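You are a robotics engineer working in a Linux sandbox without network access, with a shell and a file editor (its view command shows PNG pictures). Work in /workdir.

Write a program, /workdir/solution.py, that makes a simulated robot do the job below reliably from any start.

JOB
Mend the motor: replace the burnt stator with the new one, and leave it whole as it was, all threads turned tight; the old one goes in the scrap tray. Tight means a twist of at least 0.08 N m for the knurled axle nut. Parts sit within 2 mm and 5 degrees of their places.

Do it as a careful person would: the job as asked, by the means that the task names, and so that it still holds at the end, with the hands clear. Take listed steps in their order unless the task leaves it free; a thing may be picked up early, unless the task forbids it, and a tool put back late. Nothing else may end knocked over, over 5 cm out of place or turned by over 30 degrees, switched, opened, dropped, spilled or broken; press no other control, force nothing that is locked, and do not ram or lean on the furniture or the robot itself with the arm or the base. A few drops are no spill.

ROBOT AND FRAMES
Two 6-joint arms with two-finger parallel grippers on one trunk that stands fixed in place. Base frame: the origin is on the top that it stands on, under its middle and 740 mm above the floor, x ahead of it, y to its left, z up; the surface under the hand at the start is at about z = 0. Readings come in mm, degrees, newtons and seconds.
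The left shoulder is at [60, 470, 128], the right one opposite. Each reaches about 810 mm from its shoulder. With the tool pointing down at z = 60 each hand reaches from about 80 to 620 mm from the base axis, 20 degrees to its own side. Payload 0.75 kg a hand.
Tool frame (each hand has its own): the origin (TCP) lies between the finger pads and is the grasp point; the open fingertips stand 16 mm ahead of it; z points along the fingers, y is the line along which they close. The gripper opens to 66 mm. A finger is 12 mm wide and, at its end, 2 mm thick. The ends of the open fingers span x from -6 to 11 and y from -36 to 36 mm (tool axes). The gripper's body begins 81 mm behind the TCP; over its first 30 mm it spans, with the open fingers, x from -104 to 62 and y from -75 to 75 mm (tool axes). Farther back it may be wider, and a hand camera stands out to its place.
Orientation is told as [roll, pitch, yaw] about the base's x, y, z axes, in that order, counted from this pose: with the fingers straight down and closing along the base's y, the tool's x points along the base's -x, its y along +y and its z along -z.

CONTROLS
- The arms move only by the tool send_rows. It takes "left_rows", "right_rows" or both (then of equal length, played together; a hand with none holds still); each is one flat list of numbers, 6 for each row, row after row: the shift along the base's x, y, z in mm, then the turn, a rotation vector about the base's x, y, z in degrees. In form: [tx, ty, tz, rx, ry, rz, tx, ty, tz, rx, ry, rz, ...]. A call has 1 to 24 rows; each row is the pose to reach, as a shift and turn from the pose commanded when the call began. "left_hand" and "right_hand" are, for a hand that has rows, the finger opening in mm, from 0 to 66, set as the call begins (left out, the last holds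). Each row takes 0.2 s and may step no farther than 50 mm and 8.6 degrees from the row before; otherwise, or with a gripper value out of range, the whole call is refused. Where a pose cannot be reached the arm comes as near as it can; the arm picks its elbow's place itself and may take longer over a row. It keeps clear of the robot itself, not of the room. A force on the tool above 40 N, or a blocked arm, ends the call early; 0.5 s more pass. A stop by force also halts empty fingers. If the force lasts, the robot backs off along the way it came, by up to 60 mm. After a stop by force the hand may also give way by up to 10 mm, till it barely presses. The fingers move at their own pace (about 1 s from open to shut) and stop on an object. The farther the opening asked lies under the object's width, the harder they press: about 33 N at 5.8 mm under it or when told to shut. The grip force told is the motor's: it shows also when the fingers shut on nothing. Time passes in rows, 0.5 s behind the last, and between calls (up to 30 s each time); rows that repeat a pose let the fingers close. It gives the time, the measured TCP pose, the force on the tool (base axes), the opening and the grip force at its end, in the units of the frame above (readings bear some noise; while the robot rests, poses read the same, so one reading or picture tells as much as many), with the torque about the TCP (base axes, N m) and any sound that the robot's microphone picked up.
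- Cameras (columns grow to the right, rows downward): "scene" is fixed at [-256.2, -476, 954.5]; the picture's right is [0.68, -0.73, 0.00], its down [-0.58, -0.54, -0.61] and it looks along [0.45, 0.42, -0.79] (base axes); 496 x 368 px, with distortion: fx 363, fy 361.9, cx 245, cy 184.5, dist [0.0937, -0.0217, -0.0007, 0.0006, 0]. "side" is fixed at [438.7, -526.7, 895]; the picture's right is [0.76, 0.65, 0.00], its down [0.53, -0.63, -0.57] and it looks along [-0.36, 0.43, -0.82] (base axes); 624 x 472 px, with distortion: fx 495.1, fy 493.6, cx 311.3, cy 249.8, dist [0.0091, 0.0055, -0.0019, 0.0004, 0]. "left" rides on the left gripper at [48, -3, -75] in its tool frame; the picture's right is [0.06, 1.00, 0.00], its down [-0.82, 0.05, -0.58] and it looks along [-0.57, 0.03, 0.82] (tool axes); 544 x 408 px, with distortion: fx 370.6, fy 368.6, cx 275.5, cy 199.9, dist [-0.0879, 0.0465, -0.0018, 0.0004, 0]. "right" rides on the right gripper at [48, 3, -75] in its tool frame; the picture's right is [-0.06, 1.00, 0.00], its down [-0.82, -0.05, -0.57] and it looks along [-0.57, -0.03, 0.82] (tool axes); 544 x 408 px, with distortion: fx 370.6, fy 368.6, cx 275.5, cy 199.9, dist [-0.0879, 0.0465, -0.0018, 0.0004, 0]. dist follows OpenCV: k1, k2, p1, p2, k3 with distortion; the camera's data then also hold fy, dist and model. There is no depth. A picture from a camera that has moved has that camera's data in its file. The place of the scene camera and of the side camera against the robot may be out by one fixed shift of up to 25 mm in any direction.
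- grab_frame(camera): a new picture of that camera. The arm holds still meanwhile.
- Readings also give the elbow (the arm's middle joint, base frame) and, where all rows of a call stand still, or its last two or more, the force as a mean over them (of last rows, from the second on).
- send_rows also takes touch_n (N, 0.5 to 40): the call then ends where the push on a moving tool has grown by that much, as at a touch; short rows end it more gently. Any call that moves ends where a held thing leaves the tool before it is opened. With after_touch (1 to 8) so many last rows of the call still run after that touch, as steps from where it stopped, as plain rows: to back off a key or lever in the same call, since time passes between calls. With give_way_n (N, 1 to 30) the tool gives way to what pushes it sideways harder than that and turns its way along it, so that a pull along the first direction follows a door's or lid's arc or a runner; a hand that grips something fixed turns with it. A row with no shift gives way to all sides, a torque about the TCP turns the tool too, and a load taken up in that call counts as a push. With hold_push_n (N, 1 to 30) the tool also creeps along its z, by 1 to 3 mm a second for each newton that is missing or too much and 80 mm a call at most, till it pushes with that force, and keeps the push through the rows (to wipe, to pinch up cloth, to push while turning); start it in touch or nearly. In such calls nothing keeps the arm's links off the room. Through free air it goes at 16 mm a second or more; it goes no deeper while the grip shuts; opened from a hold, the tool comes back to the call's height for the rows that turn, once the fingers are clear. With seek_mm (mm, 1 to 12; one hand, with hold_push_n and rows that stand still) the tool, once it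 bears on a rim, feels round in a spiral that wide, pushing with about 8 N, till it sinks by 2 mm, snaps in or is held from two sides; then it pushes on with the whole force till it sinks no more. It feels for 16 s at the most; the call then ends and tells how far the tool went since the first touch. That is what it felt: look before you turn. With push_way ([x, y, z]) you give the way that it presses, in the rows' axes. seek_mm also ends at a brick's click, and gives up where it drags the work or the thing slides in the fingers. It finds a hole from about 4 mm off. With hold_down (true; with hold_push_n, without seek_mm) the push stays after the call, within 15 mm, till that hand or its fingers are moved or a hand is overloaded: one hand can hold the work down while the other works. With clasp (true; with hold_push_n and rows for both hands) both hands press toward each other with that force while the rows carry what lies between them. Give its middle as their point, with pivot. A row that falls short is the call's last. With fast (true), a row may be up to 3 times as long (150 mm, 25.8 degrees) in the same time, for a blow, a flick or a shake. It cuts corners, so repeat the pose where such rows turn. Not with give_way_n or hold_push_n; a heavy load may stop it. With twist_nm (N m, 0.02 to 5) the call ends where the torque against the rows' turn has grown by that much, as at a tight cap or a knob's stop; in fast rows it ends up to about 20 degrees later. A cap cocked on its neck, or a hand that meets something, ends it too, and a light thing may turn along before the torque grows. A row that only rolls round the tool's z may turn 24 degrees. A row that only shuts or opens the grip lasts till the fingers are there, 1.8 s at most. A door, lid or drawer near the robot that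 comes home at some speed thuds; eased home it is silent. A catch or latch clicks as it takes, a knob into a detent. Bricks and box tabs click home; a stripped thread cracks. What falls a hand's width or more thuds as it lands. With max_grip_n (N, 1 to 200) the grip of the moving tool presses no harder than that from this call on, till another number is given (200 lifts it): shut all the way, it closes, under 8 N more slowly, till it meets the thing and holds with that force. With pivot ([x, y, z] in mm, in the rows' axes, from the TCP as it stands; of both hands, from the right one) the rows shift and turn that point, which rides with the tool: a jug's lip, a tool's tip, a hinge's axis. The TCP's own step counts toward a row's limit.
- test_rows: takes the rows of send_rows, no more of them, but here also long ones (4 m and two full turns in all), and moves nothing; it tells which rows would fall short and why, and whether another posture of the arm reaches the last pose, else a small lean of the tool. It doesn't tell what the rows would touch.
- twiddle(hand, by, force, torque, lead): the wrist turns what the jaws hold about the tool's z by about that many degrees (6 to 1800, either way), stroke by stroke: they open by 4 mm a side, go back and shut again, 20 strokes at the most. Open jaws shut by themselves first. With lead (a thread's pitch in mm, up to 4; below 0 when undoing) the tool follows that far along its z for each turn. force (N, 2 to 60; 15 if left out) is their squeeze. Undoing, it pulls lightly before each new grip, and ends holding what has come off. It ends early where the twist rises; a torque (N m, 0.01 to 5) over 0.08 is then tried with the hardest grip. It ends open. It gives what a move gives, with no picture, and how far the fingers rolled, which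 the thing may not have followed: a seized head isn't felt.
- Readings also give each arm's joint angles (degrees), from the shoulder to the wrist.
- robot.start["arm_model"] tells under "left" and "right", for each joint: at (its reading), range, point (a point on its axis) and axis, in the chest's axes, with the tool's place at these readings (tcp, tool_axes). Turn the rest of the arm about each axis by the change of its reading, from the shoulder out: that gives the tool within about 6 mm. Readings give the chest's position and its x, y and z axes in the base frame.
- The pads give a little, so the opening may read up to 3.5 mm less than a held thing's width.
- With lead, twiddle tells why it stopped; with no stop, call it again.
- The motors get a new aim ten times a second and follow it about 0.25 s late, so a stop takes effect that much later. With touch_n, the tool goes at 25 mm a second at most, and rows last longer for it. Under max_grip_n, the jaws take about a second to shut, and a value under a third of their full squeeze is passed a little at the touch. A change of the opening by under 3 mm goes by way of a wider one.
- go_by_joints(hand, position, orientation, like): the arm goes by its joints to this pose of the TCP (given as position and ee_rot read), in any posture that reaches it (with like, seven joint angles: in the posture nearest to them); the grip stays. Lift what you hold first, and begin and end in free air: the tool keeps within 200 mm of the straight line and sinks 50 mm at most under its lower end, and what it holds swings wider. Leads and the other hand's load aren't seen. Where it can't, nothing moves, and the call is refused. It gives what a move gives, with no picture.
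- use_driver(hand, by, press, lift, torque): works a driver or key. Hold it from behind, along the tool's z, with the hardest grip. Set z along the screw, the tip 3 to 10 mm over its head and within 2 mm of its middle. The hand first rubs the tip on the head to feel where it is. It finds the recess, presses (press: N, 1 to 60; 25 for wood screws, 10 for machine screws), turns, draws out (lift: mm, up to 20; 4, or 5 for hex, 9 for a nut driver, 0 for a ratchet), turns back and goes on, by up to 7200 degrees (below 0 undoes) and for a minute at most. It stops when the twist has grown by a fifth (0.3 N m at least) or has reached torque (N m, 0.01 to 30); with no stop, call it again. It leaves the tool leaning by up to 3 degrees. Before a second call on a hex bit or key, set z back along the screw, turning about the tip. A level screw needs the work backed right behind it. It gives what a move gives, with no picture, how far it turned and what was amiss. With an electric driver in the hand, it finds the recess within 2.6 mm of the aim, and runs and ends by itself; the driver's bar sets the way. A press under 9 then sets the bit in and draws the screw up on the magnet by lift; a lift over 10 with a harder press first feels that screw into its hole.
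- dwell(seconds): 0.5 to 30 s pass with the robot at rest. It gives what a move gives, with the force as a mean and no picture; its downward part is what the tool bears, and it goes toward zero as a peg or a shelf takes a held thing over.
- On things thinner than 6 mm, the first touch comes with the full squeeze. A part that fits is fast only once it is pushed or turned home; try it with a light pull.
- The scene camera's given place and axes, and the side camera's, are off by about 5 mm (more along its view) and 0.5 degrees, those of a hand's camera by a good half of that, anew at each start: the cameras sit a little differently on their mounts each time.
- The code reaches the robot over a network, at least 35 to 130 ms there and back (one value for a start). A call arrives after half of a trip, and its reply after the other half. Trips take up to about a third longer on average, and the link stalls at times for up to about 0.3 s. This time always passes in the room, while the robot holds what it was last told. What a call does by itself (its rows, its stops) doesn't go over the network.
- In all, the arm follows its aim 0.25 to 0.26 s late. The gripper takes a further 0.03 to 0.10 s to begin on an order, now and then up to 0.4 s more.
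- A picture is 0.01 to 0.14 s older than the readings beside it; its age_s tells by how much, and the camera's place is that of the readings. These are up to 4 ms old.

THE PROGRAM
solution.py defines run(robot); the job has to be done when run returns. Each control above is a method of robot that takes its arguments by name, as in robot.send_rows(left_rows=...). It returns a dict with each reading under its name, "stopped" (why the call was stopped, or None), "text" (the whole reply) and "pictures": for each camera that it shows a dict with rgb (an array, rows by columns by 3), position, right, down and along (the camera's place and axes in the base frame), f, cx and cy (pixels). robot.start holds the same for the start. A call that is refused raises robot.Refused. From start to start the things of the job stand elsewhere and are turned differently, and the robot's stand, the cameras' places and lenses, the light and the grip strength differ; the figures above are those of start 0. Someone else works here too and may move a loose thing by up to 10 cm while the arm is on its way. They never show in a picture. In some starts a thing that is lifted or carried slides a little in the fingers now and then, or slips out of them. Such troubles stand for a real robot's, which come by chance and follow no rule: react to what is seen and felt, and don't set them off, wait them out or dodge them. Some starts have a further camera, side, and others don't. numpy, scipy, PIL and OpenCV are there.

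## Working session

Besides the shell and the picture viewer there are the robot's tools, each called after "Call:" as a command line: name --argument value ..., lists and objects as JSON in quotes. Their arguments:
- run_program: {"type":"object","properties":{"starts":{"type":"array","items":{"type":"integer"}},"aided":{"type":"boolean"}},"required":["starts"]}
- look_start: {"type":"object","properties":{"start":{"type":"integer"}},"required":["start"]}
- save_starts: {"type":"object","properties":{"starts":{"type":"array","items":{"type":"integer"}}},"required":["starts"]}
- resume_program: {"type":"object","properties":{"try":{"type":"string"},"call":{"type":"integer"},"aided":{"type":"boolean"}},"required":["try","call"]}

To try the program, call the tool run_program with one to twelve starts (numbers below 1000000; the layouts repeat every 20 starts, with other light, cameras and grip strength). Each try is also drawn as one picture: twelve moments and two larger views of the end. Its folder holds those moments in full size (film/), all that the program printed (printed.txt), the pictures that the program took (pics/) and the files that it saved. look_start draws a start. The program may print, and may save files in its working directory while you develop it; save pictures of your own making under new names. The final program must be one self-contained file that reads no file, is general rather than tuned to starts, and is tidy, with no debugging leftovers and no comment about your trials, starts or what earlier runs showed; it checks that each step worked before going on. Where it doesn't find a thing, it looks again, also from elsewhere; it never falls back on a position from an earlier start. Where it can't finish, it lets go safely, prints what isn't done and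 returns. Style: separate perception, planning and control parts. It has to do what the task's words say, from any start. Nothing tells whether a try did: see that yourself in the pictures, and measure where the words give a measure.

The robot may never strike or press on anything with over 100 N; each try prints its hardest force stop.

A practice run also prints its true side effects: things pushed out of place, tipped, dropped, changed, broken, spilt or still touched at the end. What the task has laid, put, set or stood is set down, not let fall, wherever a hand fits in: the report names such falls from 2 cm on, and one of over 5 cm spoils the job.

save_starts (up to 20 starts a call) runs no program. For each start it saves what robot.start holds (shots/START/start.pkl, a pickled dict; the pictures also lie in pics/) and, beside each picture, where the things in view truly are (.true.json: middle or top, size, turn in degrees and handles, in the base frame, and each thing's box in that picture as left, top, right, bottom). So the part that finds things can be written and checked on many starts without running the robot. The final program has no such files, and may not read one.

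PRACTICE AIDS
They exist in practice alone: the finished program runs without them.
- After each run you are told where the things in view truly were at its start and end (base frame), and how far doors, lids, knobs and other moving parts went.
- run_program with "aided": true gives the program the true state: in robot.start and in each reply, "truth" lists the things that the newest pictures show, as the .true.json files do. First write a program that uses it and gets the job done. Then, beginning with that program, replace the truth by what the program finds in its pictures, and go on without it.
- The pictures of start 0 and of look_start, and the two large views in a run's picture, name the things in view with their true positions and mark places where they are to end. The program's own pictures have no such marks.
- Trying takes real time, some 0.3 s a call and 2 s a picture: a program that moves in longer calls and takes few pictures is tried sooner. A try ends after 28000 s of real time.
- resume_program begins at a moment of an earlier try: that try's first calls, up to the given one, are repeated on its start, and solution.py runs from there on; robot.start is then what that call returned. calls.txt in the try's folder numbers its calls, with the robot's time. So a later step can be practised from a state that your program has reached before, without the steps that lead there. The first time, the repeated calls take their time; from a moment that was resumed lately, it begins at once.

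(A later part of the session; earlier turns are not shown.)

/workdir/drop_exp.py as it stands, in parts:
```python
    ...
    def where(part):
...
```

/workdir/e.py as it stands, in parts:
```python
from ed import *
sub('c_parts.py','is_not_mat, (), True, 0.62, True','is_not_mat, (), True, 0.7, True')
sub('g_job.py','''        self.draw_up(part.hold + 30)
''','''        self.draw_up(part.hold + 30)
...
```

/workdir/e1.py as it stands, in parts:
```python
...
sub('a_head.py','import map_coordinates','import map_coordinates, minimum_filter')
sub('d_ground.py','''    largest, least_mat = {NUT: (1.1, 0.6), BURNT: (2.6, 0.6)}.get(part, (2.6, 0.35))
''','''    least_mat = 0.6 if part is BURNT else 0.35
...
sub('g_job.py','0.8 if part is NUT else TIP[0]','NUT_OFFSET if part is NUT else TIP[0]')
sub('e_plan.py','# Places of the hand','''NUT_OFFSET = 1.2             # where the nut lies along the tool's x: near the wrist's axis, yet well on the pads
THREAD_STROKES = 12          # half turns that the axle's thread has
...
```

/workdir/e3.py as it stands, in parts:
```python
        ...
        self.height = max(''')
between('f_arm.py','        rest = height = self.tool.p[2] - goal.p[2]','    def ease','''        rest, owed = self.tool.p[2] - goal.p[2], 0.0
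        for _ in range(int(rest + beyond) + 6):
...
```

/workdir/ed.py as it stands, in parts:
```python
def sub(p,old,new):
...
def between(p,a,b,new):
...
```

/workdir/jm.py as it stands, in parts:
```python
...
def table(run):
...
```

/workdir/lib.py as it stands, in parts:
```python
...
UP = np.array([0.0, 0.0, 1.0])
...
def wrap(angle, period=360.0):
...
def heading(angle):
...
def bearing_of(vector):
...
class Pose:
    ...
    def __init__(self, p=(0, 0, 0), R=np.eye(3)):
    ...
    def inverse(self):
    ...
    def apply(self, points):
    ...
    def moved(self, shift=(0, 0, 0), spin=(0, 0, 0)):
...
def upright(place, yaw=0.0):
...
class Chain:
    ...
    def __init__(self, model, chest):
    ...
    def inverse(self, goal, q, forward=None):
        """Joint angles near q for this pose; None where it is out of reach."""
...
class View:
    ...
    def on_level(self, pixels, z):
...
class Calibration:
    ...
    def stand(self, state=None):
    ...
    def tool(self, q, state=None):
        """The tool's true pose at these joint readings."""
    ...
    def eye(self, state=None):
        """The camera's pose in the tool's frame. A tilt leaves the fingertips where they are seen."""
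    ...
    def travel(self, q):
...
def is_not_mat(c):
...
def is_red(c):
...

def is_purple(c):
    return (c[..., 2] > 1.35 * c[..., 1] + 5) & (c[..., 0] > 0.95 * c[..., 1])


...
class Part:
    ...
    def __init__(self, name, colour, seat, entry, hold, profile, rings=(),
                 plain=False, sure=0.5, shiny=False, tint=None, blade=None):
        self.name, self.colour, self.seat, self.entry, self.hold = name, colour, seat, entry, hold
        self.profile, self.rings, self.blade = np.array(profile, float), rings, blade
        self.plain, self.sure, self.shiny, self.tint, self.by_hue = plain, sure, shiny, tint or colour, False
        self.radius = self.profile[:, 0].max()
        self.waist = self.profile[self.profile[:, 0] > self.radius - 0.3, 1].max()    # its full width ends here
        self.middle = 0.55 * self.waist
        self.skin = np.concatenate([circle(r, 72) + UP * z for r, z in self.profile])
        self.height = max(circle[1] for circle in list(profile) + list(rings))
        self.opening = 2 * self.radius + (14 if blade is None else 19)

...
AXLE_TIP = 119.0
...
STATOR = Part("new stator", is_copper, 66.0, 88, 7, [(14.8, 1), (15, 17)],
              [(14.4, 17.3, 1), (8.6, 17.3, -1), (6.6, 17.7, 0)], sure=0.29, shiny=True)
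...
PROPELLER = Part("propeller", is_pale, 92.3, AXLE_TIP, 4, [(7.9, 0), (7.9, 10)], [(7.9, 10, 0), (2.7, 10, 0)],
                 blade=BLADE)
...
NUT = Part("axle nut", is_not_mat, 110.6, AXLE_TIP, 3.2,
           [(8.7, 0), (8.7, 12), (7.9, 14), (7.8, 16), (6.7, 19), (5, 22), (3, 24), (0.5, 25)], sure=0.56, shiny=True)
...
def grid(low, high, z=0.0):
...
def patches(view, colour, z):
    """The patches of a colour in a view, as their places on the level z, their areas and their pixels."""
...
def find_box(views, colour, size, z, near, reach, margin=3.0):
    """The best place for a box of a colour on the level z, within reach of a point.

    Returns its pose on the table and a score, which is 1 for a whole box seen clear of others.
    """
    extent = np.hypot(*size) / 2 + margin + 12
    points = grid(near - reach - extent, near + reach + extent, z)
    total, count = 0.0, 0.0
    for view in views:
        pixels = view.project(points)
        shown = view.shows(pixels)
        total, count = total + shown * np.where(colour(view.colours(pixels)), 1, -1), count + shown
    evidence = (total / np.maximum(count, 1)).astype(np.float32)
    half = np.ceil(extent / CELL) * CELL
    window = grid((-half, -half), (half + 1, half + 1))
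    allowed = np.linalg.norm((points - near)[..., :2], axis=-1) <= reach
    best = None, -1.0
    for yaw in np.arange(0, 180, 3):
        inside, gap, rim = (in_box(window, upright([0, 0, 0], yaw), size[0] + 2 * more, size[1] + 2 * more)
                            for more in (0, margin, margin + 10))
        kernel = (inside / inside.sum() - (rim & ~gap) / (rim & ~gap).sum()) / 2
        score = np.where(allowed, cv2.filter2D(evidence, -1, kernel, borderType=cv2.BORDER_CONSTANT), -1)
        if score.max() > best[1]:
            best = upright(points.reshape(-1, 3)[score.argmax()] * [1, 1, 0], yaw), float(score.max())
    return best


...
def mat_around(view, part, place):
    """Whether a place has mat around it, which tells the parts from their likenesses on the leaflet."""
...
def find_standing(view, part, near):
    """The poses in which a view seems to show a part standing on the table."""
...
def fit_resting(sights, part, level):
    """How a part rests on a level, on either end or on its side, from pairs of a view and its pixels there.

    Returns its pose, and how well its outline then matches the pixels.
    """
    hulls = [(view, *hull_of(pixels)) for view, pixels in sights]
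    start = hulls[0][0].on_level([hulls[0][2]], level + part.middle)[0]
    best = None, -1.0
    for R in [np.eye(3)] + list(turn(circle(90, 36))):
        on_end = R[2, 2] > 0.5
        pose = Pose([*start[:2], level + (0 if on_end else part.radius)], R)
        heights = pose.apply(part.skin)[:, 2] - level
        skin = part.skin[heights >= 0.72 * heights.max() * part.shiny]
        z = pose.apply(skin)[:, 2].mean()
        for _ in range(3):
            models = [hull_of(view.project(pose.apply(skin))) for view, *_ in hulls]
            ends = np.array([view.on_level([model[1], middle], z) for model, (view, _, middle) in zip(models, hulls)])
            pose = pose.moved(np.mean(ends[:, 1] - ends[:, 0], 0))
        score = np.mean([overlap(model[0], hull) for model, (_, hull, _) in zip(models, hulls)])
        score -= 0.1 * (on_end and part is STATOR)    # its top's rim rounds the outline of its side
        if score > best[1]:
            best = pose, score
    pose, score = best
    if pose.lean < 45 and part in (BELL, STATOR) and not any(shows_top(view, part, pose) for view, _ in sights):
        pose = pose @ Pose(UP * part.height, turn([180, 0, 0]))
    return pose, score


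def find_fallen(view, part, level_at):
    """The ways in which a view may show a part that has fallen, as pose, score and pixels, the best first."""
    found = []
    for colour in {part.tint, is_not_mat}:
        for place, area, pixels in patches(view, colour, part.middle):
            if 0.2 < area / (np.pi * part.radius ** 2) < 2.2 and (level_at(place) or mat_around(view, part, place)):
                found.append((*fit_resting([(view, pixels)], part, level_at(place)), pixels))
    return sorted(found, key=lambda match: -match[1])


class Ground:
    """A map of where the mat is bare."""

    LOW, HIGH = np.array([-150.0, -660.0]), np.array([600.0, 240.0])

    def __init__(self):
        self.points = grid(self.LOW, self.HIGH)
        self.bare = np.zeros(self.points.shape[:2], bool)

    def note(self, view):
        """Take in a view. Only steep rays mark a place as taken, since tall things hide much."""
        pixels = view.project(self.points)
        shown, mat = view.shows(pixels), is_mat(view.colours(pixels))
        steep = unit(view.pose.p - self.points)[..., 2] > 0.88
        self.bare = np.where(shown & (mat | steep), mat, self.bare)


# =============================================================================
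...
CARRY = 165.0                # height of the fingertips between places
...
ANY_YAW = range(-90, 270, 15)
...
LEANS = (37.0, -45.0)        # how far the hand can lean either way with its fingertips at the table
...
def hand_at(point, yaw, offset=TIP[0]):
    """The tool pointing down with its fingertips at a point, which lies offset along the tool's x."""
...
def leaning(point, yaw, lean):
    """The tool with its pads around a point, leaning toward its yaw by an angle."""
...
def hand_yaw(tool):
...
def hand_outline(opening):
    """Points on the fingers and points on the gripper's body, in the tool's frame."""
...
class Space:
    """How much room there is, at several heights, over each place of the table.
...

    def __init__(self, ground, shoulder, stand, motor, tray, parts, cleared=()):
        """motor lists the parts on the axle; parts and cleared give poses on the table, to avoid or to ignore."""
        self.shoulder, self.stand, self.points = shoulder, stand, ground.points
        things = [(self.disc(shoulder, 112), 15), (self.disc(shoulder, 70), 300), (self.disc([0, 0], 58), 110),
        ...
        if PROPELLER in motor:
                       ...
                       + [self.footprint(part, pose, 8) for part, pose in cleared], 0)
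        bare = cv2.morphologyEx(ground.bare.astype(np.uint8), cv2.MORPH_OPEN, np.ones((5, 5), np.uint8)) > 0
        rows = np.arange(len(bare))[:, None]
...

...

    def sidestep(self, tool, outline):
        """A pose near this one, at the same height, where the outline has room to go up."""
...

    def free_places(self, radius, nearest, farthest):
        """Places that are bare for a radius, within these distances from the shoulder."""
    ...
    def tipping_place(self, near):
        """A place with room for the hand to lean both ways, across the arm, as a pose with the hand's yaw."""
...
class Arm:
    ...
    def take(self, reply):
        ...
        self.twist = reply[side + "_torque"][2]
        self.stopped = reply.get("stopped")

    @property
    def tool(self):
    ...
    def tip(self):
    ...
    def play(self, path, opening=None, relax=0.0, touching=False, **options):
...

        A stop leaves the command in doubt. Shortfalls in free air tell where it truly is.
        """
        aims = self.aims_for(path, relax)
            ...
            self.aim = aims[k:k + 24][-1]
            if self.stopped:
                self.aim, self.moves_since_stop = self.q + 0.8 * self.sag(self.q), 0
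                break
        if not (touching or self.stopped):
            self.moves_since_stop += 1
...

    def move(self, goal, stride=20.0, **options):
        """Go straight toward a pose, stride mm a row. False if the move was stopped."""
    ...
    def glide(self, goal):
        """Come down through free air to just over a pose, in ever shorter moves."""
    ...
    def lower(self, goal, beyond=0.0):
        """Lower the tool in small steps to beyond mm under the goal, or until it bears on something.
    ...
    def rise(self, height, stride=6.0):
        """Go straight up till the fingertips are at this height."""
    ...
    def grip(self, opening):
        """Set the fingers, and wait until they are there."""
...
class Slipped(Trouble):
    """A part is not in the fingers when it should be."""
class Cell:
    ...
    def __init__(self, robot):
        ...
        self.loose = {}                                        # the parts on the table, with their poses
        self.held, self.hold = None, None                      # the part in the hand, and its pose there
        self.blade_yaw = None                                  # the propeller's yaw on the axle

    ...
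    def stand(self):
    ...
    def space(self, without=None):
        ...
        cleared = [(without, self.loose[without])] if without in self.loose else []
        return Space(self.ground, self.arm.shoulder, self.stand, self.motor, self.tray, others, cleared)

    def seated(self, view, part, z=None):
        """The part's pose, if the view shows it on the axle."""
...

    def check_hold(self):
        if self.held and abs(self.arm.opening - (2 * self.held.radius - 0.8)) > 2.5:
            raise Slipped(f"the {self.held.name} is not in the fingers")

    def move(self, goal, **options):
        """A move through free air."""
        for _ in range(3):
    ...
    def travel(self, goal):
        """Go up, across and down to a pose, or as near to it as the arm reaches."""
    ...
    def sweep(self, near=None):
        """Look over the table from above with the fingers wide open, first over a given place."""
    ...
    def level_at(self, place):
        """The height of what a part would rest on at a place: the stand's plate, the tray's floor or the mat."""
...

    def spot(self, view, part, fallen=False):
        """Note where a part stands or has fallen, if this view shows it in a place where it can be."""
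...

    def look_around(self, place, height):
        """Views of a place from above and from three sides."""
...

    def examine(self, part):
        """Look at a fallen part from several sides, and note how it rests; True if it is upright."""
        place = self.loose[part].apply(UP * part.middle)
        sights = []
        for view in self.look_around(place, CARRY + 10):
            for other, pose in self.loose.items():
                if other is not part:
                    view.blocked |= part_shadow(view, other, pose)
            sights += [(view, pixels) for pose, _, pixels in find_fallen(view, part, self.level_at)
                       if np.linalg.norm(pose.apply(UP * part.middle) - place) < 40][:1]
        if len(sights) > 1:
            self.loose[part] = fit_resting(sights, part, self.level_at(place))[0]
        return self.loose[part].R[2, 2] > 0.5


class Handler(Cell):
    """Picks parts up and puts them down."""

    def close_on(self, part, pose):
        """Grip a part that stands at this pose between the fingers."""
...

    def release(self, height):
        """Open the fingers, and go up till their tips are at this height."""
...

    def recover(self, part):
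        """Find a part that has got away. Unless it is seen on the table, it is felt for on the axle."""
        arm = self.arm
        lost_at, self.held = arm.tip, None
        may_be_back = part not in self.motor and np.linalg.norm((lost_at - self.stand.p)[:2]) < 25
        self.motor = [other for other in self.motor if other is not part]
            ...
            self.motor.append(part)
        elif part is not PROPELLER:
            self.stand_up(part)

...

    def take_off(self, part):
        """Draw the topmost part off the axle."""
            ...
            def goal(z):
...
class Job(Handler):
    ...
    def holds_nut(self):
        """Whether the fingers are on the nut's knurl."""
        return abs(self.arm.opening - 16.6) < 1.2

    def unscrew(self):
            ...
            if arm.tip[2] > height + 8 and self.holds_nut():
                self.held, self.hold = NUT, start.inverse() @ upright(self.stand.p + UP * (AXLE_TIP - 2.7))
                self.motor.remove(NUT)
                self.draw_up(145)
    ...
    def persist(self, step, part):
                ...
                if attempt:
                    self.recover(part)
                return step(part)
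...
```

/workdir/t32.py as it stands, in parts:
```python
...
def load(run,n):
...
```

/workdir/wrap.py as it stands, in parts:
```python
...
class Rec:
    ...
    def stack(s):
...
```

```bash
cd /workdir; python3 - <<'E'
import pickle,glob,sys
sys.path.insert(0,'/workdir')
import wrap
n=0
for run in sorted(glob.glob('runs/02[3-9]*')):
    try: C=pickle.load(open(run+'/calls.pkl','rb'))
    except Exception: continue
    n+=1
    for c in C:
        k=[k for k in c['reply'] if 'out of reach' in k]
        if k: print(run,c['n'],c['where'],c['reply'][k[0]][:150])
print(n)
E
python3 - <<'E'
from ed import *
sub('f_arm.py','''        self.stopped = reply.get("stopped")
''','''        self.stopped = reply.get("stopped")
        self.fell_short = "out of reach" in reply.get("text", "")
''')
sub('f_arm.py','''        A stop leaves the command in doubt. Shortfalls in free air tell where it truly is.
''','''        A stop, or a pose too near the robot's body, leaves the command in doubt.
        What the next moves in free air miss by tells where it truly is.
''')
sub('f_arm.py','''            if self.stopped:
                self.aim, self.moves''','''            if self.stopped or self.fell_short:
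                self.aim, self.moves''')
sub('f_arm.py','if not (touching or self.stopped):','if not (touching or self.stopped or self.fell_short):')

# ground / space
sub('d_ground.py','''    """A map of where the mat is bare."""''','''    """A map of where the mat is bare, and of where it has ever been."""''')
sub('d_ground.py','''        self.bare = np.zeros(self.points.shape[:2], bool)
''','''        self.bare = np.zeros(self.points.shape[:2], bool)
        self.once_bare = self.bare.copy()
''')
sub('d_ground.py','''        self.bare = np.where(shown & (mat | steep), mat, self.bare)
''','''        self.bare = np.where(shown & (mat | steep), mat, self.bare)
        self.once_bare |= self.bare
''')
between('d_ground.py','def find_fallen(','class Ground:','''def find_fallen(view, masked, part, level_at):
    """The ways in which a view may show a part that has fallen, as score, pose and pixels, the best first.

    masked is the same view with the known things blocked out.
    """
    found = []
    for place, area, pixels in [*patches(view, part.tint, part.middle), *patches(masked, is_stray, part.middle)]:
        if 0.2 < area / (np.pi * part.radius ** 2) < 2.2 and (level_at(place) or mat_around(view, part, place)):
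            found.append((*fit_resting([(view, pixels)], part, level_at(place)), pixels))
    return sorted(found, key=lambda match: -match[0])


''')
sub('d_ground.py','''    Returns its pose, and how well its outline then matches the pixels.
''','''    Returns how well its outline matches the pixels, and its pose.
''')
sub('d_ground.py','''    best = None, -1.0
    for R in [np.eye(3)]''','''    fits = []
    for R in [np.eye(3)]''')
sub('d_ground.py','''        score -= 0.1 * (on_end and part is STATOR)    # its top's rim rounds the outline of its side
        if score > best[1]:
            best = pose, score
    pose, score = best
''','''        fits.append((score - 0.1 * (on_end and part is STATOR), pose))    # its rim rounds its outline when it lies
    score, pose = max(fits, key=lambda fit: fit[0])
''')
sub('d_ground.py','''    return pose, score


def find_fallen''','''    return score, pose


def find_fallen''')
sub('c_parts.py','''def is_purple(c):''','''def is_stray(c):
    """Neither the mat nor the tray."""
    return is_not_mat(c) & ~is_red(c)


def is_purple(c):''')
sub('e_plan.py','''    def __init__(self, ground, shoulder, stand, motor, tray, parts, cleared=()):''','''    def __init__(self, bare, shoulder, stand, motor, tray, parts, cleared=()):''')
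sub('e_plan.py','shoulder, stand, ground.points','shoulder, stand, grid(Ground.LOW, Ground.HIGH)')
sub('e_plan.py','cv2.morphologyEx(ground.bare.astype','cv2.morphologyEx(bare.astype')
sub('e_plan.py','''    def sidestep(self, tool, outline):''','''    def mask(self, view):
        """The same view, with all that stands on the table blocked out."""
        pixels = np.argwhere(np.ones((view.width // 2, view.height // 2))) * 2
        sights = np.stack([view.on_level(pixels, z + 3) for z in self.LEVELS[:6]], 1)
        hidden = (self.room(sights) < 1).reshape(view.width // 2, -1).T.astype(np.uint8)
        masked = copy.copy(view)
        masked.blocked = view.blocked | (cv2.resize(hidden, (view.width, view.height)) > 0)
        return masked

    def sidestep(self, tool, outline):''')
sub('e_plan.py','''    def free_places(self''','''    def rescue_grip(self, part, pose):
        """The hand's yaw, lean and opening that leave the most room to grip a part, whichever way it lies."""
        middle = pose.apply(UP * part.middle)
        grips = [(yaw, part.opening) for yaw in ANY_YAW]
        if pose.lean > 45:
            along = bearing_of(pose.R[:, 2])
            grips = [(along + 90 * k, part.height + 14 if k % 2 else part.opening) for k in range(4)]

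        def score(grip):
            yaw, lean, opening = grip
            fingers, body = (self.room(leaning(middle, yaw, lean).apply(points)[:, None]) for points in hand_outline(opening))
            room = np.minimum(np.r_[3 * fingers, body], 35)
            wrist = abs(wrap(bearing_of(middle - self.shoulder) - yaw))
            return room.min() + 2 * room.mean() - 0.3 * abs(lean) - 8 * (opening != part.opening) - max(wrist - 130, 0)
        return max(((yaw, lean, opening) for yaw, opening in grips for lean in (0, 30, -25)), key=score)

    def free_places(self''')

# job
sub('g_job.py','''        self.held, self.hold = None, None                      # the part in the hand, and its pose there
''','''        self.held, self.hold, self.width = None, None, 0.0     # the part in the hand, its pose there, its width
''')
sub('g_job.py','return Space(self.ground, self.arm','return Space(self.ground.bare, self.arm')
sub('g_job.py','''    def seated(self, view, part, z=None):''','''    def fixtures(self, without):
        """The space as it would be without a part, wherever that has got to."""
        others = {part: pose for part, pose in self.loose.items() if part is not without}
        return Space(self.ground.once_bare, self.arm.shoulder, self.stand, self.motor, self.tray, others)

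    def seated(self, view, part, z=None):''')
between('g_job.py','    def check_hold(self):','    def move(self','''    def check_hold(self):
        if self.held and abs(self.arm.opening - self.width) > 2.5:
            part, self.held = self.held, None
            raise Slipped(f"the {part.name} is not in the fingers")

''')
between('g_job.py','    def spot(self, view, part','    def look_around(self','''    def may_be(self, view, part, pose):
        """Whether a part that a view seems to show is in a place where it can be."""
        taken = [other.p for known, other in self.loose.items() if known is not part]
        sight = pose.p + (view.pose.p - pose.p) * np.linspace(0, 135, 10)[:, None] / view.pose.p[2]
        return (np.linalg.norm(pose.p - self.arm.shoulder) < 640
                and np.linalg.norm((sight - self.stand.p)[:, :2], axis=1).min() > 30    # not the motor itself
                and all(np.linalg.norm((pose.p - place)[:2]) > 18 for place in taken))

    def spot(self, view, part):
        """Note where a part stands, if this view shows it."""
        for pose in find_standing(view, part, view.pose.p * [1, 1, 0]):
            if self.may_be(view, part, pose):
                self.loose[part] = pose
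                return True
        return False

    def spot_fallen(self, views, part):
        """Note where a part is, if the views show it lying, or standing close to something else."""
        fixtures = self.fixtures(part)
        pairs = [(view, fixtures.mask(view)) for view in views]
        found = [(score, pose) for view, masked in pairs for score, pose, _ in find_fallen(view, masked, part, self.level_at)
                 if score > 0.62 and self.may_be(view, part, pose)]
        if found:
            self.loose[part] = max(found, key=lambda match: match[0])[1]
        return bool(found) or any(self.spot(masked, part) for _, masked in pairs)

    def search(self, part, near=None, fallen=False):
        """Look for a part around a place, and then all over the table."""
        self.loose.pop(part, None)
        views = []
        for view in self.sweep(near):
            self.ground.note(view)
            views.append(view)
            if self.spot(view, part):
                return True
        return fallen and self.spot_fallen(views, part)

''')
between('g_job.py','    def examine(self, part):','class Handler(Cell):','''    def examine(self, part):
        """Look at a fallen part from several sides, and note how it rests; True if it is upright."""
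        self.arm.grip(66)
        place, fixtures = self.loose[part].apply(UP * part.middle), self.fixtures(part)
        sights = []
        for view in self.look_around(place, CARRY + 10):
            sights += [(view, pixels) for _, pose, pixels in find_fallen(view, fixtures.mask(view), part, self.level_at)
                       if np.linalg.norm(pose.apply(UP * part.middle) - place) < 40][:1]
        if len(sights) > 1:
            self.loose[part] = fit_resting(sights, part, self.level_at(place))[1]
        return self.loose[part].R[2, 2] > 0.5


''')
between('g_job.py','    def close_on(self, part, pose):','    def release(self','''    def close_on(self, part, pose, any_width=False):
        """Grip a part that stands at this pose between the fingers."""
        arm = self.arm
        arm.grip(0)
        self.held, self.width = part, max(arm.opening, 7) if any_width else part.width
        self.hold = arm.tool.inverse() @ pose
        self.hold.p[1] = 0
        self.check_hold()

''')
sub('c_parts.py','''        self.middle = 0.55 * self.waist
''','''        self.middle = 0.55 * self.waist
        self.width = 2 * self.radius - 0.8    # as the fingers read it
''')
sub('g_job.py','''                self.held, self.hold = NUT, start.inverse() @ upright(self.stand.p + UP * (AXLE_TIP - 2.7))
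''','''                self.held, self.width = NUT, NUT.width
                self.hold = start.inverse() @ upright(self.stand.p + UP * (AXLE_TIP - 2.7))
''')
sub('g_job.py','abs(self.arm.opening - 16.6) < 1.2','abs(self.arm.opening - NUT.width) < 1.2')
sub('g_job.py','def recover(self, part):','def recover(self, part, cramped):')
sub('g_job.py','''        lost_at, self.held = arm.tip, None
''','''        lost_at = arm.tip
''')
between('g_job.py','''        elif part is not PROPELLER:
            self.stand_up(part)''','    def take_off(self, part):','''        elif part is not PROPELLER and (not self.examine(part) or cramped):
            self.stand_up(part)

    def stand_up(self, part):
        """Take a fallen part to an open place, and tip it over there until it is upright."""
        pose, fixtures = self.loose[part], self.fixtures(part)
        middle = pose.apply(UP * part.middle)
        yaw, lean, opening = fixtures.rescue_grip(part, pose)
        place = self.space(part).tipping_place(middle)
        there = place.p + UP * (middle[2] - self.level_at(middle))
        new_yaw = place.yaw
        if opening != part.opening:    # gripped by its ends, it lies across the hand
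            new_yaw -= 90 * np.sign(wrap(place.yaw - bearing_of(place.p - self.arm.shoulder)))
        self.shift(part, opening, leaning(middle, yaw, lean), leaning(there, new_yaw, lean))
        for _ in range(4):
            if self.examine(part):
                return
            self.tip_over(part, place.yaw)
        raise Slipped(f"the {part.name} does not stand")

    def tip_over(self, part, yaw):
        """Give a fallen part a quarter turn toward upright, with the hand at about this yaw."""
        pose = self.loose[part]
        middle, top = pose.apply(UP * part.middle), pose.R[:, 2]
        if pose.lean > 45:
            yaw += wrap(bearing_of(top) - yaw, 180)
        first, second = LEANS if top @ heading(yaw) > -0.5 else LEANS[::-1]
        self.shift(part, part.opening, leaning(middle, yaw, first), leaning([*middle[:2], part.radius], yaw, second))

    def shift(self, part, opening, start, goal):
        """Grip a fallen part with the hand at one pose, and let it go on the mat with the hand at another."""
        arm = self.arm
        arm.grip(opening)
        self.travel(start.moved(UP * 35))
        arm.glide(start)
        if arm.lower(start) > 5:
            raise Slipped(f"the fingers did not get down around the {part.name}")
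        self.close_on(part, upright(arm.tip * [1, 1, 0]), any_width=True)
        arm.rise(arm.tip[2] + 35)
        self.travel(goal.moved(UP * 35))
        arm.glide(goal.moved(UP * 3))
        arm.lower(goal, beyond=14)
        self.check_hold()
        self.loose[part] = upright(arm.tip * [1, 1, 0])
        self.release(arm.tip[2] + 40)
        self.move(hand_at(arm.tip + UP * 20, hand_yaw(arm.tool)))

''')
sub('g_job.py','self.recover(part)','self.recover(part, cramped=attempt > 1)')
E
sh build.sh; grep -n "self.held = None\|raise Slipped" lib.py
```

```text
47
1355:            raise Slipped(f"the {part.name} is not in the fingers")
1544:        raise Slipped(f"the {part.name} does not stand")
1562:            raise Slipped(f"the fingers did not get down around the {part.name}")
1627:        raise Slipped(f"the {part.name} was not made out")
1636:            raise Slipped(f"the fingers did not get down around the {part.name}")
1642:            raise Slipped(f"the {part.name} has slid in the fingers")
1726:        raise Slipped(f"the {part.name} does not go on the axle as it is held")
1759:                raise Slipped("the axle nut is not on the axle")
1877:        raise Slipped(f"the {part.name} is not on its seat")
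1883:            self.held = None
1911:        self.held = None
```

```bash
cd /workdir && ls && wc -l src/*.py lib.py && cat build.sh && ls runs | tail -8 && ls bak
```

```text
__pycache__
all11.pkl
ana.py
bak
build.sh
bund.py
bund2.py
calls.py
dbg.py
dev.py
dev_solution.py
drop_exp.py
e.py
e1.py
e2.py
e3.py
ed.py
exp.py
fs.py
inj_exp.py
jl.py
jm.pkl
jm.py
kin.py
lay.py
lib.py
mkset.py
mont.py
mount.pkl
neg.pkl
nutset.py
ov.py
pics
plot.py
pr.py
pv.py
recal.py
runs
sc.py
shots
solution.py
src
standset.pkl
start0
sur.pkl
sur.py
sv.py
t1.py
t10.py
t11.py
t12.py
t13.py
t14.py
t15.py
t16.py
t17.py
t18.py
t19.py
t2.py
t20.py
t21.py
t22.py
t23.py
t24.py
t25.py
t26.py
t27.py
t28.py
t29.py
t3.py
t30.py
t31.py
t32.py
t33.py
t34.py
t35.py
t36.py
t37.py
t38.py
t39.py
t4.py
t40.py
t41.py
t42.py
t43.py
t44.py
t45.py
t46.py
t47.py
t5.py
t6.py
t7.py
t8.py
t9.py
tip_exp.py
trb.py
trk.py
v
wrap.py
   147 src/a_head.py
   320 src/b_view.py
   253 src/c_parts.py
   164 src/d_ground.py
   209 src/e_plan.py
   203 src/f_arm.py
   629 src/g_job.py
  1925 lib.py
  3850 total
cd /workdir; cat src/*.py > lib.py; python3 -c "import lib"
034_start10
034_start11
034_start2
034_start3
034_start5
034_start6
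034_start7
034_start9
lib_01.py
lib_02.py
lib_03.py
lib_04.py
lib_05.py
lib_06.py
lib_07.py
lib_08.py
solution_027.py
```

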